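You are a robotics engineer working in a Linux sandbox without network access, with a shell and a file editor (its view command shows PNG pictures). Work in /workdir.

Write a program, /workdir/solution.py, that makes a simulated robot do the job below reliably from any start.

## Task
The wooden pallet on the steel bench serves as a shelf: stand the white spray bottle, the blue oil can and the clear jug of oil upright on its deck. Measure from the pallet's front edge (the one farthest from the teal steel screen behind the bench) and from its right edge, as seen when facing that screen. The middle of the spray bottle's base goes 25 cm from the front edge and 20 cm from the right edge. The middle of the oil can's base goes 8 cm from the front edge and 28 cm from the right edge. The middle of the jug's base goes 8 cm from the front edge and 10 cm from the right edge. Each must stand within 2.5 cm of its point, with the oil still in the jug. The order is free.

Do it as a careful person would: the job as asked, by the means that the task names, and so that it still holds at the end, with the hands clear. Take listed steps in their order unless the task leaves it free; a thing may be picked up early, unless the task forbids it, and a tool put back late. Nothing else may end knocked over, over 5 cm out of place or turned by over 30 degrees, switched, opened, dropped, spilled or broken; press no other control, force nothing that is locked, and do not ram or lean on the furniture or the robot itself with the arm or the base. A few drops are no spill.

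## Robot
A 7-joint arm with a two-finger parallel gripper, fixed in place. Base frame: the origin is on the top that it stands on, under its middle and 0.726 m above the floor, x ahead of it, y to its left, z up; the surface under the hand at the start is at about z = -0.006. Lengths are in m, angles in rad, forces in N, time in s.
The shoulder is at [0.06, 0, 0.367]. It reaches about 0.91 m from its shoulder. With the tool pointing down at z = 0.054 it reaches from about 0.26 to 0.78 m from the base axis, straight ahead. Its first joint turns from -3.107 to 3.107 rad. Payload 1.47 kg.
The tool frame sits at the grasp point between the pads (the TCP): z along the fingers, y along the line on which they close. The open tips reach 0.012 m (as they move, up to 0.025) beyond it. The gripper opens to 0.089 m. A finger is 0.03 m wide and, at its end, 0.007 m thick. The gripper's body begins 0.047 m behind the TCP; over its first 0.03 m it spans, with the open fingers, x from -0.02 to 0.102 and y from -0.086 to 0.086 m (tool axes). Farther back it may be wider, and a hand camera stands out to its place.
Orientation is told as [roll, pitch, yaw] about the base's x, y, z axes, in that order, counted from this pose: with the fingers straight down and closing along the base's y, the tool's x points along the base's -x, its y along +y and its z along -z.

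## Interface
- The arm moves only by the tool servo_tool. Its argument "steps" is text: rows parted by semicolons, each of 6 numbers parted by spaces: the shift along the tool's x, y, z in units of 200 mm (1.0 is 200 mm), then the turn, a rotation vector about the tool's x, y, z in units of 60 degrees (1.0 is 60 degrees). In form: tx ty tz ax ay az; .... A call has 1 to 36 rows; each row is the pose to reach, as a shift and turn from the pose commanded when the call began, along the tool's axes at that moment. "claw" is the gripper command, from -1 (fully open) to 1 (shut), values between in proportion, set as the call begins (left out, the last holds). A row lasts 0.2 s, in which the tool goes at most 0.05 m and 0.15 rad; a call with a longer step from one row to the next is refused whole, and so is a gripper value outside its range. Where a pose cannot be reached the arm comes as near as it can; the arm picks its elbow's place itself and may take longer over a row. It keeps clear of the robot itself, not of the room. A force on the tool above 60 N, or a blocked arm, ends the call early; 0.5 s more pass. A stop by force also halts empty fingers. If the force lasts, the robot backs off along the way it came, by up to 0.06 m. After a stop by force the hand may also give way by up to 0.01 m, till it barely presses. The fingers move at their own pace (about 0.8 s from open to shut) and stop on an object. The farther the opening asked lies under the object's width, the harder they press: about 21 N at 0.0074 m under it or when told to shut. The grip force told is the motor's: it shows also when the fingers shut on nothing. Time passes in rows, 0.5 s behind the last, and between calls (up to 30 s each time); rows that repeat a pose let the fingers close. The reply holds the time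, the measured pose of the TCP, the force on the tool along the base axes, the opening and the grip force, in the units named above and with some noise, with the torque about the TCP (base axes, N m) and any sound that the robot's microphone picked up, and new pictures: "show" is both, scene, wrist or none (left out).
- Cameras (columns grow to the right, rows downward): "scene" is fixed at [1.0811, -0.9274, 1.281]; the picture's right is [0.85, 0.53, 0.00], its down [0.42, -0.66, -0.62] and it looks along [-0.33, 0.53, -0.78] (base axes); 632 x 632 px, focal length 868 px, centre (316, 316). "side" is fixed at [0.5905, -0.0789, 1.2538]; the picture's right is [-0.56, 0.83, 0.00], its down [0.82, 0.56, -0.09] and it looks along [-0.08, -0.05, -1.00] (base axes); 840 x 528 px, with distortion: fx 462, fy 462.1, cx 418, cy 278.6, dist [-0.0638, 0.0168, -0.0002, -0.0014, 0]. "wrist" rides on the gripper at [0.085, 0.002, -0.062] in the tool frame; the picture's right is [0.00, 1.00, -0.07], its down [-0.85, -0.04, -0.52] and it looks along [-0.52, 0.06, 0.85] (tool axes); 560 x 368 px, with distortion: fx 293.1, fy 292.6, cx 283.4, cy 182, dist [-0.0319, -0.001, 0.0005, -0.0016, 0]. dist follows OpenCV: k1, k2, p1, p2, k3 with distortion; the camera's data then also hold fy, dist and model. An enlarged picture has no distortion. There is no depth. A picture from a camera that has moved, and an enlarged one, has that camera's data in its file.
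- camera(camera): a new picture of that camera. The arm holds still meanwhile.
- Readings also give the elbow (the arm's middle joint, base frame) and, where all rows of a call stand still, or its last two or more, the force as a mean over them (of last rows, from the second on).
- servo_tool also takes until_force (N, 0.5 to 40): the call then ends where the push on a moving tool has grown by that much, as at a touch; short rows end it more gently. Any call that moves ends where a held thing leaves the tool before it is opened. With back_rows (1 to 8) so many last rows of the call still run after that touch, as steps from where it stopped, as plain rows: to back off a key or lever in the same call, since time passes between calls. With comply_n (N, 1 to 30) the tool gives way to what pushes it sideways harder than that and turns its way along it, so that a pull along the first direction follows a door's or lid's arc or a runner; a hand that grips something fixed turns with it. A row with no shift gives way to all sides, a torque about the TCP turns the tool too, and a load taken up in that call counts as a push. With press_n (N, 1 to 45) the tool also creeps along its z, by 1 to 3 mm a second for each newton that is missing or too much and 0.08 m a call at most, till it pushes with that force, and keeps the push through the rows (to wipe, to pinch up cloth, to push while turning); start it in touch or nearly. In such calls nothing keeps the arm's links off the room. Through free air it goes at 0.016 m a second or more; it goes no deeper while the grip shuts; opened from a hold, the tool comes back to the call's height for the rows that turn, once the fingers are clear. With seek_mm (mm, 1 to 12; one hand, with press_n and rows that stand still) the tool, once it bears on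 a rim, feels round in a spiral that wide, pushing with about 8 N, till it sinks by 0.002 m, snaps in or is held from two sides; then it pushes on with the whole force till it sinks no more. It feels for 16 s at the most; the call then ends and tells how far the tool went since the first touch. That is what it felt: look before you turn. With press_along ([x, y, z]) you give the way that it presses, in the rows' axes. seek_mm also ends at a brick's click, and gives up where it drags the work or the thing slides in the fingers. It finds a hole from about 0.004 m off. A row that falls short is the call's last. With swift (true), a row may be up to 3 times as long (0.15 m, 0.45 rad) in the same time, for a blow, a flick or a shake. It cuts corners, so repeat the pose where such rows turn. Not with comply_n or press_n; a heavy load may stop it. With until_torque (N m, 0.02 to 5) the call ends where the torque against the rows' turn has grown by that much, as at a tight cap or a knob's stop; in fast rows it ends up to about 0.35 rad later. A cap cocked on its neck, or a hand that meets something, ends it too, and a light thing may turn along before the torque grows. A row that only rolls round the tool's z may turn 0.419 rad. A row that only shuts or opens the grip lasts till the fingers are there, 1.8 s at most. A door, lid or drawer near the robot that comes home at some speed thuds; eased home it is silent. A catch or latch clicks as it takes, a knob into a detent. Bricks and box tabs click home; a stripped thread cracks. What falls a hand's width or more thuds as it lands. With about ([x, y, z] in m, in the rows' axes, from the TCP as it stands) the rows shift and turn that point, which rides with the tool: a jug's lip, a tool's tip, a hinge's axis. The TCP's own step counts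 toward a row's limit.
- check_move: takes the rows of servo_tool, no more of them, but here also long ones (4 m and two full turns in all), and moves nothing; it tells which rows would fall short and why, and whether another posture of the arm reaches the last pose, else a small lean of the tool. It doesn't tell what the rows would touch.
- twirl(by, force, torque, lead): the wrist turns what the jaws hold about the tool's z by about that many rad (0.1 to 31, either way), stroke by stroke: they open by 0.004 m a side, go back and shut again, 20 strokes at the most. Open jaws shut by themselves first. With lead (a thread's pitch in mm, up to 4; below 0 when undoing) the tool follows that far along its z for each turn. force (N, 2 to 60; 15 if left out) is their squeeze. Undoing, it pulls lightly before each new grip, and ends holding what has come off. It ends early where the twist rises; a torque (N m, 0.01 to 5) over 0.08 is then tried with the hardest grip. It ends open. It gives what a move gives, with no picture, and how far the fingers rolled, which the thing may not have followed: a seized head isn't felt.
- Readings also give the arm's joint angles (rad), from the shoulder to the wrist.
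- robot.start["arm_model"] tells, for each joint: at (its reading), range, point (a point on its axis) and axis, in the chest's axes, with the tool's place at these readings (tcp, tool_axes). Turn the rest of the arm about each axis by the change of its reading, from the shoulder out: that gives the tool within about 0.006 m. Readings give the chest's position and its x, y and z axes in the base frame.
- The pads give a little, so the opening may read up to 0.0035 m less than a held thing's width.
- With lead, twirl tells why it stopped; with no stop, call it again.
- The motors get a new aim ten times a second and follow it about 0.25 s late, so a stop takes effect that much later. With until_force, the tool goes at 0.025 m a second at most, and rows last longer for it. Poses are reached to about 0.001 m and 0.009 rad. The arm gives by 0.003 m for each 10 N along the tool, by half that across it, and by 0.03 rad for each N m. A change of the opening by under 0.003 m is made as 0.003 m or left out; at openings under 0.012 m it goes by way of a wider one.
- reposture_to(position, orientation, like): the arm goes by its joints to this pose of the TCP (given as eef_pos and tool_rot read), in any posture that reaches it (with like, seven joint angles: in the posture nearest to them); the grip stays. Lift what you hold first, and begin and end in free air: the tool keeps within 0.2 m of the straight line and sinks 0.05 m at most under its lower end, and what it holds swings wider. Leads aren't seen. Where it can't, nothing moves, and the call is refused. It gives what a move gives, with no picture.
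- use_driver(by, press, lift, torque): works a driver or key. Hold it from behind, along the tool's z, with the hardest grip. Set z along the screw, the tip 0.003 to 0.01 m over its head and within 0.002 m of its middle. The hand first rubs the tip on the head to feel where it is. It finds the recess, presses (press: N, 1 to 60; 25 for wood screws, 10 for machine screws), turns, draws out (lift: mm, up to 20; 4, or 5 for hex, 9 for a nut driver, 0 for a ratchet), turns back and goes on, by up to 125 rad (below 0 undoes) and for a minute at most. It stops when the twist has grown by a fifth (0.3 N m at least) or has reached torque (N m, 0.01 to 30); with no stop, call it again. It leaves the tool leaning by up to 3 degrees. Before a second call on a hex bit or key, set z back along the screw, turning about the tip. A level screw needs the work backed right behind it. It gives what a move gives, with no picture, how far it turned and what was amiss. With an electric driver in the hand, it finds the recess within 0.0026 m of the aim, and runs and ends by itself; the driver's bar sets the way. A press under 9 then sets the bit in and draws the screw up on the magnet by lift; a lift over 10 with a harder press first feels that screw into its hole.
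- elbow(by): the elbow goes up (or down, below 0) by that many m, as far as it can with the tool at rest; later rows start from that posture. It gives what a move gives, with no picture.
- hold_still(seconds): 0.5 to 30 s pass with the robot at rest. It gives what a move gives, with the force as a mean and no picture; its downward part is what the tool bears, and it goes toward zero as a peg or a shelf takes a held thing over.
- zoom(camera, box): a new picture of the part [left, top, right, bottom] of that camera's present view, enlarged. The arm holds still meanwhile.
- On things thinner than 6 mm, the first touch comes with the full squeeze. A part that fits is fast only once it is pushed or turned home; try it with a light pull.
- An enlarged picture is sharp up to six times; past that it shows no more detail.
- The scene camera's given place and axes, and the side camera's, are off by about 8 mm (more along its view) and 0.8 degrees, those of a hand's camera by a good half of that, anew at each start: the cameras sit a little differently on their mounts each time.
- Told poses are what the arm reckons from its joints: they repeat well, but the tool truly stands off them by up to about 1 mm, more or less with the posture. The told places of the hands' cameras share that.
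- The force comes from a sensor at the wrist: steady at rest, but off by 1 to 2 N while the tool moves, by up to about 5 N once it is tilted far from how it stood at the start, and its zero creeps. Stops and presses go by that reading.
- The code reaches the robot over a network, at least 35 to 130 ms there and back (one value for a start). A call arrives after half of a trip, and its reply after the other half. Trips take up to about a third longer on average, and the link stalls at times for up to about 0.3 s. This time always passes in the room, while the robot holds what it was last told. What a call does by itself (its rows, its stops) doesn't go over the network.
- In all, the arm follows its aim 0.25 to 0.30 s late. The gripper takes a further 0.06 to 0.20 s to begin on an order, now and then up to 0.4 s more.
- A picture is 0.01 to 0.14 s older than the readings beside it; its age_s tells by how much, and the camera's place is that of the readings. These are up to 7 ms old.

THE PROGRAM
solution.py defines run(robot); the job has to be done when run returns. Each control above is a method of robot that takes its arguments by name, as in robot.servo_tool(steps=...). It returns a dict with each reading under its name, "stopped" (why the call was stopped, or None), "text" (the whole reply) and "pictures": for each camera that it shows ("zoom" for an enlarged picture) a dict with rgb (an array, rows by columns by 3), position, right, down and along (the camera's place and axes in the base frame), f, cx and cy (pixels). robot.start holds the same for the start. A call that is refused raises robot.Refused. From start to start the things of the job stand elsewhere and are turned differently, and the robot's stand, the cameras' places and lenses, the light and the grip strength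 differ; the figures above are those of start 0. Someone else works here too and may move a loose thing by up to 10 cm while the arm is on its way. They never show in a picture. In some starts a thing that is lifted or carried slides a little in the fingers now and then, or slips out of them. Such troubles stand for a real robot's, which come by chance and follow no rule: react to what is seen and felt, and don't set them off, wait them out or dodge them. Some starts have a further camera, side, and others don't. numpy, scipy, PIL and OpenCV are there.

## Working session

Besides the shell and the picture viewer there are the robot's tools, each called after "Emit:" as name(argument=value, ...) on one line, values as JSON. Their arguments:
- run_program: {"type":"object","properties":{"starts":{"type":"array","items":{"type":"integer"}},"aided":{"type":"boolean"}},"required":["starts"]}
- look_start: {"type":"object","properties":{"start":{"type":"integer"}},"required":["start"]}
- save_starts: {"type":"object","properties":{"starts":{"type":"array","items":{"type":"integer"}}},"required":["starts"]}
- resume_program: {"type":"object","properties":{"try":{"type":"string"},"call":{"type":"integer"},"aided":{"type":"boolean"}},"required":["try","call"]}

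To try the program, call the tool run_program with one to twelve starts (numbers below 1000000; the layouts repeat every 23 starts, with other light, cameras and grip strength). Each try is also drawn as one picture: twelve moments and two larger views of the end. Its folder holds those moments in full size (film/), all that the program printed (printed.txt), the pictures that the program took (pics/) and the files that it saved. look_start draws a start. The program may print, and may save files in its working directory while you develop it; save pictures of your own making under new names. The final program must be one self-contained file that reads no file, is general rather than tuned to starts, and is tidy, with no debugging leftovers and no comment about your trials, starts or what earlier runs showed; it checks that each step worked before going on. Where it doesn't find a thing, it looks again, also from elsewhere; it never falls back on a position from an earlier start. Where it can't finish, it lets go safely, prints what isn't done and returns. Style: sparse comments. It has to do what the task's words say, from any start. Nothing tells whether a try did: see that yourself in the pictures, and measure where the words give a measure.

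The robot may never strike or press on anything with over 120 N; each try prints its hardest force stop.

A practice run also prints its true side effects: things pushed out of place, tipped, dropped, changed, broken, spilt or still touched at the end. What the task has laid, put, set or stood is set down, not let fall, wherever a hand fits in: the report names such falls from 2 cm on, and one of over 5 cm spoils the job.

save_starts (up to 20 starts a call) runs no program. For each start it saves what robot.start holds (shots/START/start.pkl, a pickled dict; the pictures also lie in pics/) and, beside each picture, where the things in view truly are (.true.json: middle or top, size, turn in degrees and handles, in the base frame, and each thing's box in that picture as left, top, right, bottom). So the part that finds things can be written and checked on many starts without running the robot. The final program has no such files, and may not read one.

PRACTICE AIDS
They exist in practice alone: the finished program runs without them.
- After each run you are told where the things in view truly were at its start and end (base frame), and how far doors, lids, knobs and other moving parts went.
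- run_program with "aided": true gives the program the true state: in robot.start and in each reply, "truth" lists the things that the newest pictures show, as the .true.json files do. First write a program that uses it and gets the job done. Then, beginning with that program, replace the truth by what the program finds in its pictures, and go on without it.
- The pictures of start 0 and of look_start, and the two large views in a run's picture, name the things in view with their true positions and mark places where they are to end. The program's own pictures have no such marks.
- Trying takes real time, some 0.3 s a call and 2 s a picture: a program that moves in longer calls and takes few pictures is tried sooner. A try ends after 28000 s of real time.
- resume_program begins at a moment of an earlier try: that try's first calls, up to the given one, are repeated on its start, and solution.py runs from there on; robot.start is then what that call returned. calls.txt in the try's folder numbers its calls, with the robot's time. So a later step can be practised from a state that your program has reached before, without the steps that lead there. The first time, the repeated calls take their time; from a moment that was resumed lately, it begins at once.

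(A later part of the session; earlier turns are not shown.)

```bash
cd /workdir && ls && wc -l src/*.py && cat src/a_geometry.py src/b_things.py
```

```text
__pycache__
build.sh
build_aided.sh
dev
lst.py
mont.py
pics
rel.py
runs
shots
solution.py
src
start0
v
  100 src/a_geometry.py
  195 src/b_things.py
  350 src/c_plan.py
  128 src/d_views.py
   65 src/e1_calibrate.py
   59 src/e2_pallet.py
  186 src/e3_find.py
   88 src/f_arm.py
  244 src/g_job.py
 1415 total
"""Stand the spray bottle, the oil can and the jug of oil on their points on the pallet."""
from dataclasses import dataclass, field
from itertools import combinations, product

import cv2
import numpy as np
from scipy.optimize import least_squares
from scipy.spatial import ConvexHull, cKDTree
from scipy.spatial.transform import Rotation

UP = np.array([0.0, 0.0, 1.0])
POINTING_DOWN = np.diag([-1.0, 1.0, -1.0])
FULL_OPENING = 0.089
TRAVEL_HEIGHT = 0.40
FALLEN_LEAN = 0.1
PALLET_HEIGHT = 0.13
BOARDS = ((0.0, 0.097), (0.102, 0.199), (0.229, 0.321))  # from the pallet's front edge


# ---------------------------------------------------------------- geometry

def unit(v):
    return v / np.maximum(np.linalg.norm(v, axis=-1, keepdims=True), 1e-12)


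def wrap(angle):
    return (angle + np.pi) % (2 * np.pi) - np.pi


def make_pose(rotation, position):
    rotation, position = np.asarray(rotation, float), np.asarray(position, float)
    pose = np.zeros(np.broadcast_shapes(rotation.shape[:-2], position.shape[:-1]) + (4, 4))
    pose[..., :3, :3], pose[..., :3, 3], pose[..., 3, 3] = rotation, position, 1
    return pose


def shift(vector):
    return make_pose(np.eye(3), vector)


def turn(rotvec):
    rotvec = np.asarray(rotvec, float)
    matrix = Rotation.from_rotvec(rotvec.reshape(-1, 3)).as_matrix()
    return make_pose(matrix.reshape(rotvec.shape + (3,)), np.zeros(3))


def upright(position, yaw):
    return shift(position) @ turn(np.multiply.outer(yaw, UP))


def origin(pose):
    return pose[..., :3, 3]


def yaw_of(pose):
    return np.arctan2(pose[..., 1, 0], pose[..., 0, 0])


def lean_of(pose):
    return np.arccos(np.clip(pose[..., 2, 2], -1, 1))


def transform(pose, points):
    return points @ np.swapaxes(pose[..., :3, :3], -1, -2) + pose[..., None, :3, 3]


def turn_between(a, b):
    """Rotation vector, in base axes, that takes pose a to pose b."""
    matrix = b[..., :3, :3] @ np.swapaxes(a[..., :3, :3], -1, -2)
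    return Rotation.from_matrix(matrix.reshape(-1, 3, 3)).as_rotvec().reshape(matrix.shape[:-1])


def blend(a, b, share):
    rotation = turn(turn_between(a, b) * share) @ a
    return make_pose(rotation[..., :3, :3], origin(a) + (origin(b) - origin(a)) * share)


def line(a, b, step=0.03, step_angle=0.1):
    """Poses that lead from a to b, without a."""
    count = max(np.linalg.norm(origin(b) - origin(a), axis=-1).max() / step,
                np.linalg.norm(turn_between(a, b), axis=-1).max() / step_angle)
    count = max(1, int(np.ceil(count - 1e-6)))
    return [blend(a, b, k / count) for k in range(1, count + 1)]


def paced(poses, step=0.035, step_angle=0.14):
    """Evenly spaced poses along a path, without the first, with a gentle start and end."""
    poses = np.array(poses)
    lengths = np.maximum(np.linalg.norm(np.diff(origin(poses), axis=0), axis=1) / step,
                         np.linalg.norm(turn_between(poses[:-1], poses[1:]), axis=1) / step_angle)
    count = int(lengths.sum()) + 3
    speeds = np.minimum(3, np.minimum(np.arange(count), np.arange(count)[::-1]) + 1)
    places = np.interp(np.cumsum(speeds) / speeds.sum() * lengths.sum(), np.r_[0, np.cumsum(lengths)], range(len(poses)))
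    return [blend(poses[int(place)], poses[int(np.ceil(place))], place % 1) for place in places]


def hand_pose(position, heading, tilt, bank=0.0):
    """Fingers tilted from straight down toward heading, camera on top; angles in degrees."""
    heading, tilt, bank = np.radians([heading, tilt, bank])
    return upright(position, heading) @ turn([bank, 0, 0]) @ turn([0, -tilt, 0]) @ turn([np.pi, 0, 0])


# ---------------------------------------------------------------- the three things
# A thing's frame sits in the middle of its base, with x toward its handle or the back of its head.

def rings(*levels, count=32):
    """Corners of a convex body given as level ellipses (z, radius) or (z, along x, along y)."""
    angle = np.arange(count) * 2 * np.pi / count
    return np.vstack([np.c_[radii[0] * np.cos(angle), radii[-1] * np.sin(angle), np.full(count, z)]
                      for z, *radii in levels])


def slab(outline, half_width):
    """Corners of a convex (x, z) outline drawn out along y."""
    return np.array([(x, y, z) for x, z in outline for y in (-half_width, half_width)])


def bent_rod(colour, *stations):
    """Convex pieces of a rod through stations (x, z, half thickness, half width)."""
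    stations = np.array(stations)
    middles = np.c_[stations[:, 0], np.zeros(len(stations)), stations[:, 1]]
    normals = np.cross(unit(np.gradient(middles, axis=0)), [0, 1, 0])
    angle = np.arange(12) * np.pi / 6
    sections = [middle + np.outer(np.cos(angle), thick * normal) + np.outer(np.sin(angle), [0, wide, 0])
                for middle, normal, (thick, wide) in zip(middles, normals, stations[:, 2:])]
    return [(colour, np.vstack(pair)) for pair in zip(sections, sections[1:])]


def facets_of(parts, spacing):
    """Evenly spread points on the parts, with their normals and colours."""
    weights = np.array([(i, j, 20 - i - j) for i in range(21) for j in range(21 - i)]) / 20
    hulls = [(colour, ConvexHull(corners)) for colour, corners in parts]
    points = np.vstack([(weights @ hull.points[hull.simplices]).reshape(-1, 3) for _, hull in hulls])
    normals = np.vstack([hull.equations[:, :3] for _, hull in hulls]).repeat(len(weights), axis=0)
    colours = np.hstack([[colour] * len(hull.simplices) for colour, hull in hulls]).repeat(len(weights))
    order = np.random.default_rng(0).permutation(len(points))
    kept = order[np.unique(np.round(points[order] / spacing), axis=0, return_index=True)[1]]
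    return points[kept], normals[kept], colours[kept]


def strokes_along(spacing, *corners):
    """Short strokes (n, 2, 3) that follow one another through the corners."""
    points = [np.linspace(a, b, 2 + int(np.linalg.norm(np.subtract(b, a)) / spacing))
              for a, b in zip(corners, corners[1:])]
    return np.vstack([np.stack([run[:-1], run[1:]], axis=1) for run in points])


def hoop(z, radius, lip=0.0):
    """Strokes round a level circle that bulges toward -x by lip."""
    angle = np.linspace(-np.pi, np.pi, 101)
    radius = radius + lip * np.exp(-(angle / 0.25) ** 2)
    return strokes_along(1, *np.c_[-radius * np.cos(angle), radius * np.sin(angle), np.full(len(angle), z)])


def pinch_from_above(x, lowest, heading, tilt):
    """A hand that closes along y, with its pads about x and their lowest corner at the given height."""
    drop = 0.024 * np.cos(np.radians(tilt)) + 0.015 * abs(np.sin(np.radians(tilt)))
    ahead = 0.006 * np.sin(np.radians(tilt)) * np.cos(np.radians(heading))
    return hand_pose([x - ahead, 0, lowest + drop], heading, tilt)


@dataclass
class Grasp:
    pose: np.ndarray
    back_off: np.ndarray
    opening: float
    widths: tuple
    cost: float
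    sink: float = 0.0  # how far the opened jaws go down, to get out from under an overhang


class Thing:
    name = ""
    goal = (0.0, 0.0)  # from the pallet's front edge, from its right edge
    parts = ()  # convex pieces: colour, corners
    lines = {}  # borders that show besides the parts' outlines
    middle = (0.0, 0.0, 0.0)
    least_quality = 0.0  # of a credible sighting
    may_lie = True

    def __init__(self):
        self.pose = None
        self.scale = np.ones(3)
        self.measured = False
        self.tries = 0
        corners = np.vstack([corners for _, corners in self.parts])
        directions = np.array(list(product((-1, -0.4, 0, 0.4, 1), repeat=3)))
        self.extremes = corners[np.unique(np.argmax(corners @ directions.T, axis=0))]
        self.fine_skin = facets_of(self.parts, 0.007)[0]
        self.coarse_skin = np.vstack([facets_of(self.parts, 0.035)[0], self.extremes])
        self.facets = facets_of(self.parts, 0.02)

    def point(self, local):
        return transform(self.pose, np.array([local]) * self.scale)[0]

    def fallen(self):
        return lean_of(self.pose) > FALLEN_LEAN

    def spot(self, pallet):
        return transform(pallet, np.array([[-self.goal[1], self.goal[0], 0.0]]))[0]

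    def miss(self, pallet):
        """How far it stands from its point."""
        if self.pose is None or self.fallen():
            return np.inf
        return np.linalg.norm(origin(self.pose) - self.spot(pallet))


class SprayBottle(Thing):
    name = "spray bottle"
    goal = (0.25, 0.20)
    middle = (0.0, 0.0, 0.15)
    least_quality = 0.45
    parts = [
        ("label", rings((0.0, 0.047, 0.025), (0.008, 0.054, 0.03), (0.10, 0.054, 0.03))),
        ("white", rings((0.10, 0.054, 0.03), (0.12, 0.0485, 0.0275), (0.135, 0.041, 0.023), (0.183, 0.0135))),
        ("white", rings((0.175, 0.014), (0.206, 0.0135))),
        ("green", rings((0.206, 0.016), (0.222, 0.0165))),
        ("green", rings((0.222, 0.011), (0.237, 0.011))),
        ("white", np.vstack([slab([(-0.042, 0.248), (-0.043, 0.267), (0.027, 0.265), (0.037, 0.236), (-0.015, 0.241)], 0.012),
                             slab([(-0.041, 0.244), (-0.042, 0.27), (0.0235, 0.27), (0.04, 0.234)], 0.0075)])),
        ("green", slab([(-0.057, 0.251), (-0.057, 0.265), (-0.044, 0.265), (-0.044, 0.251)], 0.008)),
        *bent_rod("green", (-0.037, 0.243, 0.003, 0.006), (-0.045, 0.22, 0.002, 0.007), (-0.042, 0.198, 0.003, 0.006)),
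    ]

    def grasps(self):
        """Holds of the collar, behind the trigger and under the head, or else pinches of the head's flat sides."""
        _, width, height = self.scale
        grasps = [Grasp(pinch_from_above(0.0, 0.233 * height, heading, tilt), 0.06 * UP, 0.08,
                        (0.017, 0.028 * width), 3 + abs(tilt - 25) / 100)
                  for heading, tilts in ((180, range(-30, 81, 10)), (0, range(-30, 41, 10))) for tilt in tilts]
        short, rolls = (0.011, (0, np.pi)) if self.fallen() else (0.003, (0,))
        for side, heading, tilt, roll in product((1, -1), (85, 100, 115, 130), (55, 68, 78, 88), rolls):
            pose = hand_pose((0.19 + 0.00017 * tilt) * height * UP, heading * side, tilt) @ upright(-short * UP, roll)
            grasps.append(Grasp(pose, -0.06 * unit(pose[:3, 2] * [1, 1, 0]), 0.045, (0.022, 0.04),
                                abs(heading - 100) / 60 + (88 - tilt) / 30, sink=0.006))
        return grasps


class OilCan(Thing):
    name = "oil can"
    goal = (0.08, 0.28)
    middle = (-0.01, 0.0, 0.09)
    least_quality = 0.38
    parts = [
        ("blue", rings((0.0, 0.036), (0.004, 0.039), (0.066, 0.039), (0.092, 0.018))),
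        ("brass", rings((0.094, 0.0185), (0.108, 0.0195), (0.113, 0.008))),
        ("brass", rings((0.113, 0.007), (0.131, 0.008), count=16)),
        *bent_rod("brass", (0.0, 0.126, 0.004, 0.004), (-0.007, 0.142, 0.004, 0.005), (-0.0165, 0.156, 0.004, 0.0045),
                  (-0.036, 0.17, 0.004, 0.004), (-0.06, 0.18, 0.003, 0.0035), (-0.09, 0.1825, 0.003, 0.003),
                  (-0.121, 0.181, 0.002, 0.0025)),
        *bent_rod("steel", (0.008, 0.1245, 0.001, 0.006), (0.03, 0.131, 0.001, 0.006), (0.06, 0.118, 0.001, 0.006)),
        *bent_rod("blue", (0.02, 0.106, 0.0015, 0.008), (0.057, 0.098, 0.0015, 0.007), (0.063, 0.0845, 0.0015, 0.007),
                  (0.0615, 0.0295, 0.0015, 0.007), (0.039, 0.016, 0.0015, 0.007)),
    ]

    def grasps(self):
        """Pinches of the spout's root, which lies over the can's middle: from above, or else from the side."""
        length, _, height = self.scale
        grasps = [Grasp(pinch_from_above(-0.011 * length, 0.132 * height, heading, tilt), 0.07 * UP, 0.07,
                        (0.003, 0.019), abs(tilt - 20) / 100)
                  for heading, tilts in ((180, range(0, 71, 10)), (0, range(-30, 21, 10))) for tilt in tilts]
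        for side, swing in product((1, -1), (50, 62, 75, 88, 100)):
            pose = hand_pose([-0.0125 * length, 0, 0.151 * height], 90 * side, swing, -40 * side) @ shift([0, 0, -0.006])
            grasps.append(Grasp(pose, np.array([0, -0.06 * side, 0]), 0.05, (0.003, 0.019), 1.5 + abs(swing - 80) / 100))
        return grasps


class Jug(Thing):
    name = "jug"
    goal = (0.08, 0.10)
    middle = (0.0, 0.0, 0.10)
    least_quality = 0.26
    may_lie = False
    height = 0.145
    parts = [
        ("clear", rings((0.0, 0.0495), (height, 0.0603))),
        ("clear", np.vstack([slab([(-0.0535, height)], 0.028), slab([(-0.071, height), (-0.055, 0.11)], 0.005)])),
        *bent_rod("clear", (0.058, 0.1255, 0.005, 0.01), (0.085, 0.125, 0.004, 0.01), (0.0975, 0.117, 0.0045, 0.0105),
                  (0.0955, 0.071, 0.004, 0.01), (0.093, 0.0375, 0.005, 0.01)),
        ("oil", rings((0.0475, 0.04), (0.048, 0.052))),
    ]
    lines = {"rim": hoop(height, 0.0602, lip=0.011), "mouth": hoop(height, 0.057, lip=0.0114), "oil": hoop(0.047, 0.0515)}

    def grasps(self):
        """Pinches of the wall, clear of the handle and the lip, with the pads along its taper."""
        grasps = []
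        for around, side, way, tilt in product((45, 65, 85, 105, 120), (1, -1), (1, -1), (-25, -12, 0, 12, 25)):
            depth = 0.032 - abs(tilt) * 0.0005
            pose = turn(np.radians(around * side) * UP) @ hand_pose(
                [0.0585 - 0.062 * depth, 0, self.height - depth], 90 * way, tilt, 4.5 * way)
            pose[:3, 3] *= self.scale
            grasps.append(Grasp(pose, (depth + 0.04) * UP, 0.044, (0.0015, 0.013),
                                abs(tilt - 3) / 40 + abs(around - 80) / 150))
        return grasps
```

```bash
cd /workdir && cat src/f_arm.py src/g_job.py
```

```text
# ---------------------------------------------------------------- moving the arm

LONGEST_LEG = (0.9, 0.9, 1.2, 1.0, 1.6, 1.2, 3.2)


class Setback(Exception):
    """A step didn't go as planned."""


class Arm:
    def __init__(self, robot):
        self.robot = robot
        self.chain = Chain(robot.start)
        self.note(robot.start)

    def note(self, reply, aim=None):
        rotation = Rotation.from_euler("xyz", reply["tool_rot"]).as_matrix() @ POINTING_DOWN
        self.tool = make_pose(rotation, reply["eef_pos"])
        self.angles = np.array(reply["joint angles"])
        self.opening, self.grip = reply["gripper_width"], reply["gripper_force"]
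        self.force = np.array(reply.get("mean force", reply["contact_force"]))
        self.stopped = reply["stopped"]
        self.arrived = (aim is not None and not self.stopped
                        and np.linalg.norm(origin(aim) - origin(self.tool)) < 0.008
                        and np.linalg.norm(turn_between(aim, self.tool)) < 0.05)
        self.aim = aim if self.arrived else self.tool

    def move(self, path, **options):
        """Go through the poses, one to a row; tells whether the last was reached."""
        for first in range(0, len(path), 36):
            rows = np.linalg.inv(self.aim) @ np.array(path[first:first + 36])
            rows = np.c_[origin(rows) / 0.2, turn_between(np.eye(4), rows) / (np.pi / 3)]
            steps = "; ".join(" ".join(f"{value:.5f}" for value in row) for row in rows)
            self.note(self.robot.servo_tool(steps=steps, **options), path[first + len(rows) - 1])
            if not self.arrived:
                break
        return self.arrived

    def set_opening(self, opening):
        self.move([self.aim] * 3, claw=float(np.clip(1 - 2 * opening / FULL_OPENING, -1, 1)))

    def weigh(self):
        self.note(self.robot.hold_still(seconds=0.5), self.aim)
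        return -self.force[2]

    def repose(self, angles):
        pose = self.chain.tool_pose(angles[None])[0]
        orientation = Rotation.from_matrix(pose[:3, :3] @ POINTING_DOWN).as_euler("xyz")
        try:
            self.note(self.robot.reposture_to(position=origin(pose).tolist(), orientation=orientation.tolist(),
                                              like=angles.tolist()), pose)
        except self.robot.Refused:
            return False
        if not self.arrived:
            raise Setback(f"the arm didn't get to its posture ({self.stopped})")
        return True

    def travel(self, room, posture):
        """Go to a posture by the joints, by way of tall ones where the straight way isn't clear."""
        def tall(angles):
            bearing = self.chain.bearing(origin(self.chain.tool_pose(angles[None])[0]))
            return np.array([bearing, -0.1, 0, 1.6, 0, 1.0, 0])

        def least_gap(way):
            between = np.vstack([np.linspace(a, b, 16)[1:-1] for a, b in zip(way, way[1:])])
            return min(room.arm_gap(between, self.opening).min(), enough)

        for detour in (0, 3):
            here = self.angles
            enough = min(0.03, room.arm_gap(np.array([here, posture]), self.opening).min() - 0.004)
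            vias = ([], [tall(here)], [tall(posture)], [tall(here), tall(posture)])[detour:]
            way = max(([here, *via, posture] for via in vias), key=least_gap)
            if least_gap(way) < min(LEAST_GAP, enough):
                return False
            legs = [angles for a, b in zip(way, way[1:])
                    for angles in np.linspace(a, b, 2 + int(np.max(np.abs(b - a) / LONGEST_LEG)))[1:]]
            if all(self.repose(angles) for angles in legs):
                return True
        return False

    def rise(self, room):
        """Take the empty hand up to the height of travel, drawing it in where the arm is too short."""
        inward = unit((self.chain.shoulder - origin(self.aim)) * [1, 1, 0])
        ends = raised(shift(np.outer([0, 0.03, 0.06, 0.1, 0.16, -0.05], inward)) @ self.aim)
        _, gap = room.follow(np.tile(self.angles, (len(ends), 1)), line(self.aim, ends), self.opening)
        self.move(line(self.aim, ends[np.argmax(np.minimum(gap, 0.02))]))


# ---------------------------------------------------------------- the job

SURVEY_POSTURE = np.array([0, -0.35, 0, 1.8, 0, 1.1, 0])
SURVEY_BEARINGS = ((-1.4, -0.7, 0.0, 0.7, 1.4), (-2.4, -1.75, -1.05, -0.35, 0.35, 1.05, 1.75))
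GOOD_ENOUGH = (0.012, 0.012, 0.015, 0.018, 0.018, 0.018, 0.022)  # by the number of tries made
MOST_TRIES = len(GOOD_ENOUGH) - 1


class Job:
    def __init__(self, robot):
        self.robot = robot
        self.arm = Arm(robot)
        self.camera = Camera(robot, self.arm)
        self.things = [SprayBottle(), OilCan(), Jug()]
        self.pallet = None
        self.failed_grasps, self.unchecked, self.last = [], [], None

    def room(self, task=None):
        return Room(self.arm.chain, self.pallet, self.things, task)

    def survey(self, bearings):
        return [self.camera.view() for bearing in sorted(bearings, reverse=bool(self.arm.tool[1, 3] > 0))
                if self.arm.travel(self.room(), SURVEY_POSTURE + bearing * np.eye(7)[0])]

    def look_at(self, point, size, side, roll=0, nearest=0.25):
        """A view of the point from above, leaning to the side and rolled by about these degrees, if there is one."""
        chain, room = self.arm.chain, self.room()
        distances = nearest + np.array([0, 0.05, 0.1, 0.17, 0.25])
        distance, back, lean = np.array(list(product(distances, range(-40, 61, 12), (1, 0.6)))).T
        poses = (upright(point, chain.bearing(point)) @ turn(np.outer(np.radians(side) * lean, [1, 0, 0]))
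                 @ turn(np.outer(np.radians(back), [0, -1, 0])) @ turn(np.radians(roll - 90) * UP)
                 @ shift(np.outer(distance, UP)) @ turn([np.pi, 0, 0]) @ np.linalg.inv(self.camera.mount))
        costs = 5 * distance + np.abs(back - 8) / 60 - 2 * lean
        high = poses[:, 2, 3] > TRAVEL_HEIGHT - 0.06
        index, angles = chain.postures(poses[high])
        if len(index):
            costs = costs[high][index] + chain.strain(angles) + crowding(room.arm_gap(angles, self.arm.opening))
            for k in np.argsort(costs)[:np.isfinite(costs).sum():20][:4]:
                if self.arm.travel(room, angles[k]):
                    return [self.camera.view(size / distance[high][index[k]])]
        return []

    def find_pallet(self):
        """Find the pallet and true up the camera; gives the wide views taken for it."""
        camera, wide = self.camera, []
        for bearings in SURVEY_BEARINGS:
            wide += self.survey(bearings)
            self.pallet, quality = spot_pallet(wide)
            corner = origin(self.pallet @ shift([-0.1, 0.1, 0]))
            sides = (20, 0, -20) if quality > 0.25 else ()
            close = [view for side in sides for view in self.look_at(corner, 0.2, side, roll=2.5 * side)]
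            if len(close) > 1:
                camera.adjust(wide + close, mount_correction(wide + close), camera.cast)
                self.pallet, quality = fit_pallet(close, self.pallet)
                if quality > 0.9:
                    camera.adjust(wide, camera.correction, colour_cast(wide + close, self.pallet))
                    return wide
            self.pallet = None
        raise Setback("the pallet wasn't found")

    def sweep(self):
        """Wide views of the bench before the pallet, and of the deck's front."""
        points = transform(self.pallet, np.array([(x, -0.12, -0.05) for x in (0.25, 0.0, -0.25, -0.5)]))
        return [view for point in points for view in self.look_at(point, 1.0, 0, nearest=0.45)]

    def sight(self, thing, views, near, reach, sizing=False):
        sighting = views and search_any_way_up(thing, views, self.room(thing), near, reach, sizing)
        if sighting:
            thing.pose, thing.scale = sighting.pose, sighting.scale
        return bool(sighting)

    def measure_at(self, thing, point):
        """Measure the thing in two close views, which are taken anew till they are aimed at it."""
        for _ in range(3):
            size = 0.17 if thing.fallen() else 0.14
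            views = self.look_at(point, size, 20) + self.look_at(point, size, -20)
            if not self.sight(thing, views, point, 0.25, sizing=True):
                return False
            if np.linalg.norm(thing.point(thing.middle) - point) < 0.05:
                break
            point = thing.point(thing.middle)
        return True

    def measure(self, thing):
        """Look for the thing where it was last, then round about there, then everywhere."""
        def found_in(views, near, reach):
            return self.sight(thing, views, near, reach) and self.measure_at(thing, thing.point(thing.middle))

        def found_nearby(point):
            return self.measure_at(thing, point) or found_in(
                [view for side in (-12, 12) for view in self.look_at(point, 1.0, side, 3 * side, 0.45)], point, 0.5)

        everywhere = (self.arm.chain.shoulder, 1.2)
        thing.measured = (thing.pose is not None and found_nearby(thing.point(thing.middle))
                          or found_in(self.sweep(), *everywhere)
                          or found_in(self.survey(SURVEY_BEARINGS[thing.tries % 2]), *everywhere))
        if not thing.measured:
            thing.pose = None
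            thing.tries += 3
            raise Setback(f"the {thing.name} wasn't found")

    def watch(self, task=None):
        """Make sure that what is in view still stands where it was measured."""
        view = self.camera.view()
        for thing in self.things:
            if thing.pose is not None and has_moved(thing, view, self.room(thing), must_show=thing is task):
                thing.measured = False
                raise Setback(f"the {thing.name} isn't where it was")

    def approach(self, thing, pick):
        """Bring the open jaws round the thing and plan the carry from there, or else draw back."""
        arm, grasp = self.arm, pick.grasp
        if not arm.travel(self.room(), pick.posture):
            raise Setback("there is no clear way to it")
        self.watch()
        before = thing.pose @ shift(grasp.back_off) @ grasp.pose
        if not arm.move(line(arm.aim, before)):
            raise Setback("the hand didn't get near it")
        self.watch(thing)
        arm.set_opening(grasp.opening)
        try:
            if not arm.move(line(arm.aim, thing.pose @ grasp.pose, step=0.01), until_force=7):
                raise Setback("the hand met something")
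            self.watch(thing)
            carry = plan_carry(self.room(thing), thing, arm.angles[None], [grasp], np.zeros(1))
            if not carry:
                raise Setback("it can't be carried from this posture")
            return carry
        except Setback:
            arm.move(line(arm.aim, before, step=0.012))
            raise

    def carry(self, thing, grasp, carry):
        """Grip the thing and set it down at the carry's end or, if the way is barred, where it was."""
        arm = self.arm
        start, empty = arm.aim, arm.weigh()
        arm.set_opening(0)
        if not grasp.widths[0] < arm.opening < grasp.widths[1]:
            raise Setback(f"the jaws shut to {arm.opening:.3f} m")
        path = paced([start, *carry.across])
        arrived = arm.move(path, until_force=25) if thing.fallen() else arm.move(path)
        loaded = arm.weigh()
        if (arm.opening < grasp.widths[0] or arm.grip < 5) and (thing.fallen() or loaded < empty + 1.5):
            raise Setback("it left the hand")
        if not arrived:
            stop = np.argmin(np.linalg.norm(np.array(path) - arm.tool, axis=(1, 2)))
            arm.move(paced([arm.aim, *path[:max(stop, 1)][::-1]], step=0.015), until_force=12)
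            self.touch_down(start, loaded)
            raise Setback("the way was barred")
        self.touch_down(carry.down, loaded)

    def touch_down(self, pose, loaded):
        """Lower the held thing toward the pose, and past it, till something bears it."""
        arm = self.arm
        for _ in range(4):
            height = arm.tool[2, 3]
            arm.move(line(arm.aim, shift(-0.02 * UP) @ pose, step=0.005), until_force=8)
            if arm.weigh() < loaded - 1 or height - arm.tool[2, 3] < 0.003:
                break

    def let_go(self, thing, grasp):
        arm = self.arm
        held = arm.tool @ np.linalg.inv(grasp.pose)
        if lean_of(held) < 3 * FALLEN_LEAN:
            thing.pose = upright([*origin(held)[:2], self.room().ground(origin(held)[None])[0]], yaw_of(held))
        arm.set_opening(grasp.opening)
        free = shift(-grasp.sink * held[:3, 2]) @ arm.aim
        arm.move([free] * 2 + line(free, shift(held[:3, :3] @ grasp.back_off) @ free, step=0.01))

    def plan(self, thing):
        grasps = thing.grasps()
        for grasp, failed in product(grasps, self.failed_grasps):
            grasp.cost += 0.7 * np.allclose(grasp.pose, failed.pose, atol=0.02)
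        return plan_pick(self.room(thing), thing, grasps)

    def handle(self, thing, pick):
        thing.tries += 1
        thing.measured, self.last = False, thing
        self.unchecked = [other for other in self.things if other is not thing]
        try:
            carry = self.approach(thing, pick)
            try:
                self.carry(thing, pick.grasp, carry)
            finally:
                self.let_go(thing, pick.grasp)
        except Setback as setback:
            print(f"{thing.name}: {setback}")
            self.failed_grasps.append(pick.grasp)
            self.doubt()
        finally:
            self.arm.rise(self.room())
            self.arm.set_opening(FULL_OPENING)

    def doubt(self):
        """Have the things measured again that the arm has worked beside."""
        while self.unchecked:
            self.unchecked.pop().measured = False

    def in_place(self, thing):
        return thing.measured and thing.miss(self.pallet) < GOOD_ENOUGH[min(thing.tries, MOST_TRIES)]

    def step(self):
        """Measure what is in doubt and move one thing; tells whether there may be more to do."""
        for thing in sorted(self.things, key=lambda thing: thing is not self.last):
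            if not thing.measured and (thing.pose is not None or thing.tries < MOST_TRIES):
                self.measure(thing)
        for thing in self.things:
            pick = thing.measured and not self.in_place(thing) and thing.tries < MOST_TRIES and self.plan(thing)
            if pick:
                self.handle(thing, pick)
                return True
        more = bool(self.unchecked)
        self.doubt()
        return more

    def work(self):
        views = self.find_pallet()
        for thing in self.things:
            self.sight(thing, views, self.arm.chain.shoulder, 1.2)
        for _ in range(30):
            try:
                if not self.step():
                    break
            except (Setback, self.robot.Refused) as setback:
                print(setback)
                self.arm.rise(self.room())

    def report(self):
        for thing in self.things:
            if self.in_place(thing):
                print(f"The {thing.name} stands {1000 * thing.miss(self.pallet):.0f} mm from its point.")
            else:
                print(f"Not done: the {thing.name} " + ("wasn't found." if thing.pose is None else "isn't on its point."))


def run(robot):
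    job = Job(robot)
    try:
        job.work()
    except (Setback, robot.Refused) as setback:
        print(setback)
    job.report()
```

```bash
cd /workdir && cat src/c_plan.py
```

```text
# ---------------------------------------------------------------- the arm's reach and bulk

# Rods (link, from, to, radius) about the shoulder, with all joints at zero.
ARM_RODS = [
    (0, (0, 0, -0.22), (0, 0, 0), 0.056),
    (1, (0, 0.075, 0), (0, 0.07, 0.1), 0.052),
    (1, (0, 0.01, 0.12), (0, 0, 0.2), 0.05),
    (2, (0.03, 0.03, 0.25), (0.052, 0.03, 0.293), 0.055),
    (3, (0.052, -0.03, 0.293), (0.052, -0.085, 0.293), 0.046),
    (3, (0.03, -0.085, 0.33), (-0.025, -0.075, 0.41), 0.038),
    (3, (-0.025, -0.01, 0.41), (-0.025, 0, 0.49), 0.045),
    (4, (-0.025, -0.035, 0.53), (-0.025, -0.082, 0.59), 0.033),
    (4, (-0.025, -0.075, 0.635), (-0.025, -0.04, 0.635), 0.042),
    (5, (-0.025, 0, 0.635), (-0.101, 0, 0.63), 0.045),
    (5, (-0.101, 0, 0.665), (-0.101, 0, 0.70), 0.043),
]
# Balls (x, y, z, radius) in the tool frame.
HAND_BALLS = [(0, 0, -0.15, 0.05), (0, 0.02, -0.11, 0.038), (0, -0.02, -0.11, 0.038), (0, -0.045, -0.17, 0.014),
              (-0.04, 0, -0.09, 0.024), (-0.04, 0, -0.11, 0.024), (0.092, 0, -0.076, 0.024), (0.058, 0, -0.107, 0.014)]
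STRETCHED_ELBOW = 0.60
LEAST_GAP = 0.008
CARRY_CLEARANCE = 0.03


def jaw_balls(opening):
    half = opening / 2
    return np.array([(x, side * y, z, radius) for side in (1, -1) for x, y, z, radius in (
        (0.007, half + 0.005, 0.012, 0.011), (-0.007, half + 0.005, 0.012, 0.011), (0, half + 0.004, -0.008, 0.016),
        (0, half + 0.01, -0.032, 0.016), (0, 0.036 + 0.72 * half, -0.058, 0.02), (0, 0.027, -0.072, 0.03))])


class Chain:
    """Kinematics for many postures at once."""

    def __init__(self, start):
        model = start["arm_model"]
        chest = make_pose(np.array(start["chest axes"]).T, start["chest position"])
        self.low, self.high = (np.array(model["range"]) + [0.06, -0.06]).T
        self.points = transform(chest, np.array(model["point"]))
        self.axes = unit(np.array(model["axis"]) @ chest[:3, :3].T)
        self.tool = chest @ make_pose(np.array(model["tool_axes"]).T, model["tcp"])
        links = self.links(-np.array([model["at"]]))
        (self.points,), (self.axes,) = self.joints(links)
        self.tool = links[0, 6] @ self.tool
        self.shoulder = self.points[0]

        balls = [(link, *(self.shoulder + middle), radius) for link, a, b, radius in ARM_RODS
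                 for middle in np.linspace(a, b, 2 + int(np.linalg.norm(np.subtract(b, a)) / 0.05))]
        balls += [(6, *transform(self.tool, np.array([ball[:3]]))[0], ball[3]) for ball in HAND_BALLS]
        balls = np.array(balls)
        self.ball_link, self.ball_middle, self.ball_radius = balls[:, 0].astype(int), balls[:, 1:4], balls[:, 4]
        self.may_meet = np.nonzero(np.subtract.outer(self.ball_link, self.ball_link) >= 3)

    def links(self, angles):
        links = shift(self.points) @ turn(angles[:, :, None] * self.axes) @ shift(-self.points)
        for k in range(1, 7):
            links[:, k] = links[:, k - 1] @ links[:, k]
        return links

    def joints(self, links):
        turns = links[..., :3, :3]
        return (np.einsum("nkij,kj->nki", turns, self.points) + origin(links),
                np.einsum("nkij,kj->nki", turns, self.axes))

    def tool_pose(self, angles):
        return self.links(angles)[:, 6] @ self.tool

    def solve(self, poses, angles, rounds=8):
        """Least joint motion from angles to the poses, as the arm itself does it; also who got there."""
        angles, busy = angles.copy(), np.arange(len(angles))
        for _ in range(rounds):
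            if not len(busy):
                break
            links = self.links(angles[busy])
            tool = links[:, 6] @ self.tool
            error = np.c_[origin(poses[busy]) - origin(tool), 0.3 * turn_between(tool, poses[busy])]
            off = np.linalg.norm(error, axis=1) > 4e-4
            busy, (points, axes) = busy[off], self.joints(links[off])
            rates = np.concatenate([np.cross(axes, origin(tool[off])[:, None] - points), 0.3 * axes], axis=2)
            damped = np.swapaxes(rates, 1, 2) @ rates + 1e-4 * np.eye(6)
            step = (rates @ np.linalg.solve(damped, error[off, :, None]))[..., 0]
            step /= np.maximum(1, np.abs(step).max(axis=1, keepdims=True) / 0.3)
            angles[busy] = np.clip(angles[busy] + step, self.low, self.high)
        reached = angles[:, 3] > STRETCHED_ELBOW
        reached[busy] = False
        return angles, reached

    def bearing(self, position):
        return np.arctan2(position[..., 1] - self.shoulder[1], position[..., 0] - self.shoulder[0])

    def postures(self, poses):
        """Several postures for each pose, with the index of the pose that each reaches."""
        seeds = np.array([(-0.6 * swing, 0.3, swing, 1.8, roll, bend, -roll)
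                          for swing in (0, 0.9, -0.9) for roll, bend in ((0, 0.6), (1.6, 0.8), (-1.6, 0.8))])
        index = np.repeat(np.arange(len(poses)), len(seeds))
        angles = np.tile(seeds, (len(poses), 1))
        angles[:, 0] += self.bearing(origin(poses))[index]
        angles, reached = self.solve(poses[index], angles, rounds=40)
        return index[reached], angles[reached]

    def balls(self, angles):
        links = self.links(angles)[:, self.ball_link]
        return np.einsum("nkij,kj->nki", links[..., :3, :3], self.ball_middle) + origin(links)

    def own_gap(self, balls):
        a, b = self.may_meet
        return (np.linalg.norm(balls[:, a] - balls[:, b], axis=2) - self.ball_radius[a] - self.ball_radius[b]).min(1)

    def strain(self, angles):
        """A cost for twisted, stretched, laid back or nearly limited postures."""
        spare = np.minimum(angles - self.low, self.high - angles).min(axis=1)
        return (0.1 * np.abs(angles[:, [2, 4, 6]]) @ [1.5, 1, 1] + 2 * np.maximum(0, 0.4 - spare)
                + 2 * np.maximum(0, 0.95 - angles[:, 3]) + 2 * np.maximum(0, -0.6 - angles[:, 1]))


def box_gap(points, boxes):
    """Distance from points to the nearest of the boxes (x0, x1, y0, y1, z0, z1)."""
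    x, y, z = np.moveaxis(points, -1, 0)
    return np.sqrt(np.min([(x - x.clip(x0, x1)) ** 2 + (y - y.clip(y0, y1)) ** 2 + (z - z.clip(z0, z1)) ** 2
                           for x0, x1, y0, y1, z0, z1 in boxes], axis=0))


def crowding(gap, ample=0.045, least=LEAST_GAP):
    return np.where(gap < least, np.inf, 2 * (np.maximum(0, ample - gap) / (ample - least)) ** 2)


class Room:
    """What the arm keeps off. The pallet's frame: deck's front right corner, x to the right, y to the back."""

    STAND = [(-0.13, 0.142, -0.12, 0.222, 0.0, 0.10), (-0.11, -0.05, 0.14, 0.20, 0.0, 2.0)]
    UNKNOWN_HEIGHT = 0.28  # all below this is shunned till the pallet is found
    DECK = (-0.9, 0.0, 0.0, 1.2, -1.0, 0.0)
    BENCH = (-3.0, 3.0, -3.0, 3.0, -1.0, -PALLET_HEIGHT)
    # Space that is left to the cartons beside and behind the free part of the deck.
    STORES = [(-1.2, -0.385, 0.0, 0.7, 0.0, 0.18), (-1.2, -0.385, -0.09, 0.0, 0.125, 0.17),
              (-0.9, 0.0, 0.37, 0.7, 0.0, 0.15), (-1.5, 1.0, 0.7, 2.0, -1.0, 0.3),
              (0.0, 0.32, 0.02, 0.7, -1.0, -0.005), (0.32, 1.0, 0.0, 0.7, -1.0, 0.06)]

    def __init__(self, chain, pallet=None, things=(), task=None):
        self.chain, self.pallet = chain, pallet
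        self.into_pallet = None if pallet is None else np.linalg.inv(pallet)
        skins = {thing: transform(thing.pose, thing.fine_skin * thing.scale)
                 for thing in things if thing.pose is not None}
        self.task = cKDTree(skins.pop(task)) if task in skins else None
        self.others = cKDTree(np.vstack(list(skins.values()))) if skins else None

    def gap(self, points, resting=False):
        """Free distance around points; resting leaves out the tops that things stand on."""
        gap = box_gap(points, self.STAND)
        if self.into_pallet is None:
            gap = np.minimum(gap, points[..., 2] - self.UNKNOWN_HEIGHT)
        else:
            boxes = self.STORES if resting else [*self.STORES, self.DECK, self.BENCH]
            gap = np.minimum(gap, box_gap(transform(self.into_pallet, points), boxes))
        if self.others:
            gap = np.minimum(gap, self.others.query(points, distance_upper_bound=0.11)[0])
        return gap

    def ground(self, points):
        """The height of the deck or the bench under the points."""
        beside = box_gap(transform(self.into_pallet, points) * [1, 1, 0], [self.DECK]) > 0
        return self.pallet[2, 3] - PALLET_HEIGHT * beside

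    def bears(self, points):
        """Whether a thing would stand firmly at these points: well on a board, or on the bench before the pallet."""
        x, y, _ = transform(self.into_pallet, points).T
        on_board = np.any([(near + 0.025 < y) & (y < far - 0.025) for near, far in BOARDS], axis=0) & (x < -0.05)
        return on_board | (-0.32 < y) & (y < -0.075)

    def ramp(self, points):
        """How far points lie under the deck, or under a steep slope that leads up to it."""
        local = transform(self.into_pallet, points)
        return -2.5 * np.maximum(0, box_gap(local * [1, 1, 0], [self.DECK]) - 0.025) - local[..., 2]

    def arm_gap(self, angles, opening, holding=False):
        """Least free distance around arm and hand. Only the jaws may come near the thing of the task."""
        chain, jaws = self.chain, jaw_balls(opening)
        balls = chain.balls(angles)
        moving = chain.ball_link > 0
        gap = self.gap(balls[:, moving])
        if self.task and not holding:
            gap = np.minimum(gap, self.task.query(balls[:, moving], distance_upper_bound=0.11)[0] + 0.004)
        jaw_gap = self.gap(transform(chain.tool_pose(angles), jaws[:, :3])) - jaws[:, 3]
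        return np.min([(gap - chain.ball_radius[moving]).min(1), jaw_gap.min(1), 2 * chain.own_gap(balls)], axis=0)

    def follow(self, angles, path, opening, holding=False):
        """Postures at the end of a path and the least gap on the way, -1 where it can't be followed."""
        angles, gap = angles.copy(), np.ones(len(angles))
        for poses in path:
            live = np.flatnonzero(gap > -1)
            if not len(live):
                break
            poses = np.broadcast_to(poses, (len(angles), 4, 4))
            after, reached = self.chain.solve(poses[live], angles[live])
            reached &= np.abs(after - angles[live]).max(axis=1) < 0.5
            gap[live] = np.where(reached, np.minimum(gap[live], self.arm_gap(after, opening, holding)), -1)
            angles[live] = after
        return angles, gap


# ---------------------------------------------------------------- planning

def raised(poses, least=0.0):
    rise = np.maximum(least, TRAVEL_HEIGHT - poses[..., 2, 3])
    return shift(np.multiply.outer(rise, UP)) @ poses


def way_out(tool, back_off):
    """Poses from a grasp up to the height at which the hand travels."""
    clear = shift(back_off) @ tool
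    return line(tool, clear) + line(clear, raised(clear), step=0.04)


@dataclass
class Carry:
    cost: float
    choice: int
    across: list
    down: np.ndarray


def best_carry(room, thing, angles, grasps, batches):
    """The cheapest of these ways that is clear and can be followed.

    A batch holds, for each of its ways: the grasp's number, the cost so far, a guess of the whole cost,
    the thing's poses on the way, and its pose at the end.
    """
    chain, opening = room.chain, max(grasp.opening for grasp in grasps)
    best = None
    for choice, cost, guess, stations, ends in batches:
        if best and best.cost < guess.min() + 0.5:
            break
        held = np.array([grasps[k].pose for k in choice])
        across, down = [station @ held for station in stations], ends @ held
        path = line(thing.pose @ held, across[0], step=0.05) + across + line(across[-1], down, step=0.05)
        final, gap = room.follow(angles[choice], path, opening, True)
        clear = ends @ shift([grasps[k].back_off for k in choice]) @ held
        gap = np.minimum(gap, room.follow(final, line(down, clear), opening, True)[1])
        cost = cost + chain.strain(final) + crowding(gap)
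        live = np.flatnonzero(np.isfinite(cost))
        if not len(live):
            continue
        swept = transform(np.array(stations)[:, live], thing.coarse_skin * thing.scale)
        column_gap = np.linalg.norm(swept[..., :2] - chain.shoulder[:2], axis=-1) - 0.07
        # Where the thing already stands close to something, it only has to get away from it.
        leeway = np.maximum(0, 0.02 - 0.3 * np.linalg.norm(swept - swept[0], axis=-1))
        cost[live] += crowding((np.minimum(room.gap(swept, True), column_gap) + leeway).min(axis=(0, 2)), least=0.015)
        k = np.argmin(cost)
        if cost[k] < (best.cost if best else np.inf):
            best = Carry(cost[k], choice[k], [poses[k] for poses in across], down[k])
    return best


def ways_to_spot(room, thing, grasps, costs):
    """Batches of ways that take the thing, upright and low, to its point on the pallet."""
    chain, opening = room.chain, max(grasp.opening for grasp in grasps)
    start, target, skin = origin(thing.pose), thing.spot(room.pallet), thing.coarse_skin * thing.scale

    def moved(position, spin):
        return upright(position, spin) @ shift(-start) @ thing.pose

    choice, extra = (a.ravel() for a in np.meshgrid(np.arange(len(grasps)), np.radians(np.arange(-180, 181, 15))))
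    spin = wrap(chain.bearing(target) - chain.bearing(start)) + extra
    ends = moved(target, spin)
    index, final = chain.postures(ends @ np.array([grasp.pose for grasp in grasps])[choice])
    end_cost = np.full(len(choice), np.inf)
    if len(index):
        np.minimum.at(end_cost, index, chain.strain(final) + crowding(room.arm_gap(final, opening, True)))
    base_cost = costs[choice] + 0.15 * np.abs(extra) + crowding(room.gap(transform(ends, skin), True).min(1))

    routes = np.array(list(product((0.008 - PALLET_HEIGHT, 0, 0.035, 0.08, 0.17), (0, 0.07, -0.07, 0.16, -0.16))))
    route_cost = 6 * (routes[:, 0] - routes[0, 0]) + 2 * np.abs(routes[:, 1])
    guess = (base_cost + end_cost)[:, None] + route_cost
    ranked = np.argsort(guess, axis=None)[:min(1500, np.isfinite(guess).sum())]
    sideways = np.cross(UP, target - start) / max(0.2, np.linalg.norm(target - start))
    for first in range(0, len(ranked), 100):
        end, route = np.unravel_index(ranked[first:first + 100], guess.shape)
        count = int(max(3, np.linalg.norm(target - start) / 0.03, np.abs(spin[end]).max() / 0.15))
        stations = []
        for share in np.linspace(0, 1, count + 1):
            position = start + (target - start) * share + np.outer(routes[route, 1], sideways) * np.sin(np.pi * share)
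            position[:, 2] = room.pallet[2, 3] + CARRY_CLEARANCE
            station = moved(position, spin[end] * share)
            level = np.maximum(routes[route, 0], room.ramp(transform(station, skin)).max(1) + CARRY_CLEARANCE)
            stations.append(shift(np.outer(level, UP)) @ station)
        yield choice[end], base_cost[end] + route_cost[route], guess[end, route], stations, ends[end]


def ways_to_stand(room, thing, grasps, costs):
    """Batches of ways that stand a fallen thing up near where it lies, with its foot trailing on the ground."""
    random = np.random.default_rng(0)
    start, skin = origin(thing.pose), thing.coarse_skin * thing.scale
    righting = unit(np.cross(thing.pose[:3, 2], UP)) * lean_of(thing.pose)
    belly, lowest = thing.point(0.4 * np.array(thing.middle)), transform(thing.pose, skin)[:, 2].min()
    for spread in np.linspace(0.015, 0.12, 12):
        spots = belly + spread * random.standard_normal((2000, 3))
        spots[:, 2] = room.ground(spots)
        spots = spots[room.bears(spots) & (np.abs(spots[:, 2] - lowest) < PALLET_HEIGHT / 2)][:200]
        if not len(spots):
            continue
        choice, spin = random.integers(len(grasps), size=len(spots)), random.uniform(-np.pi, np.pi, len(spots))
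        stations = []
        for share in np.linspace(0, 1, 21):
            station = upright(start + (spots - start) * share, spin * share) @ turn(righting * share) @ shift(-start)
            level = lowest + (spots[:, 2] - lowest) * share + 0.012 * share ** 2
            rise = level - transform(station @ thing.pose, skin)[..., 2].min(1)
            stations.append(shift(np.outer(rise, UP)) @ station @ thing.pose)
        deck_gap = box_gap(transform(room.into_pallet @ np.array(stations), skin), [room.DECK])
        fouling = np.maximum(0, np.minimum(deck_gap[0] + 0.002, 0.015) - deck_gap).max(axis=2).mean(axis=0)
        remoteness = np.abs(np.linalg.norm((spots - room.chain.shoulder)[:, :2], axis=1) - 0.5)
        cost = (costs[choice] + 10 * np.linalg.norm((spots - belly)[:, :2], axis=1) + 0.3 * np.abs(spin)
                + 800 * fouling + 15 * np.maximum(0, remoteness - 0.22))
        yield choice, cost, cost + 40 * spread, stations, make_pose(stations[-1][:, :3, :3], spots)


def plan_carry(room, thing, angles, grasps, costs):
    ways = ways_to_stand if thing.fallen() else ways_to_spot
    return best_carry(room, thing, angles, grasps, ways(room, thing, grasps, costs))


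@dataclass
class Pick:
    cost: float
    grasp: Grasp
    posture: np.ndarray  # at the height of travel, over the grasp


def plan_pick(room, thing, grasps):
    """The best of these grasps with which the thing can also be carried."""
    chain = room.chain
    tools = thing.pose @ np.array([grasp.pose for grasp in grasps])
    back_offs = np.array([grasp.back_off for grasp in grasps]) @ thing.pose[:3, :3].T
    openings = np.array([grasp.opening for grasp in grasps])
    index, angles = chain.postures(tools)
    costs = np.array([grasp.cost for grasp in grasps])[index] + chain.strain(angles)
    above = angles.copy()
    for opening in set(openings[index]):
        group = np.flatnonzero(openings[index] == opening)
        tool = tools[index[group]]
        above[group], gap = room.follow(angles[group], [tool] + way_out(tool, back_offs[index[group]]), opening)
        costs[group] += crowding(gap) + 0.3 * chain.strain(above[group])
    ranked = np.argsort(costs)[:np.isfinite(costs).sum()]
    ranked = [k for n, k in enumerate(ranked) if np.sum(index[ranked[:n]] == index[k]) < 2][:60]
    carry = ranked and plan_carry(room, thing, angles[ranked], [grasps[k] for k in index[ranked]], costs[ranked])
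    if not carry:
        return None
    k = ranked[carry.choice]
    return Pick(carry.cost, grasps[index[k]], above[k])
```

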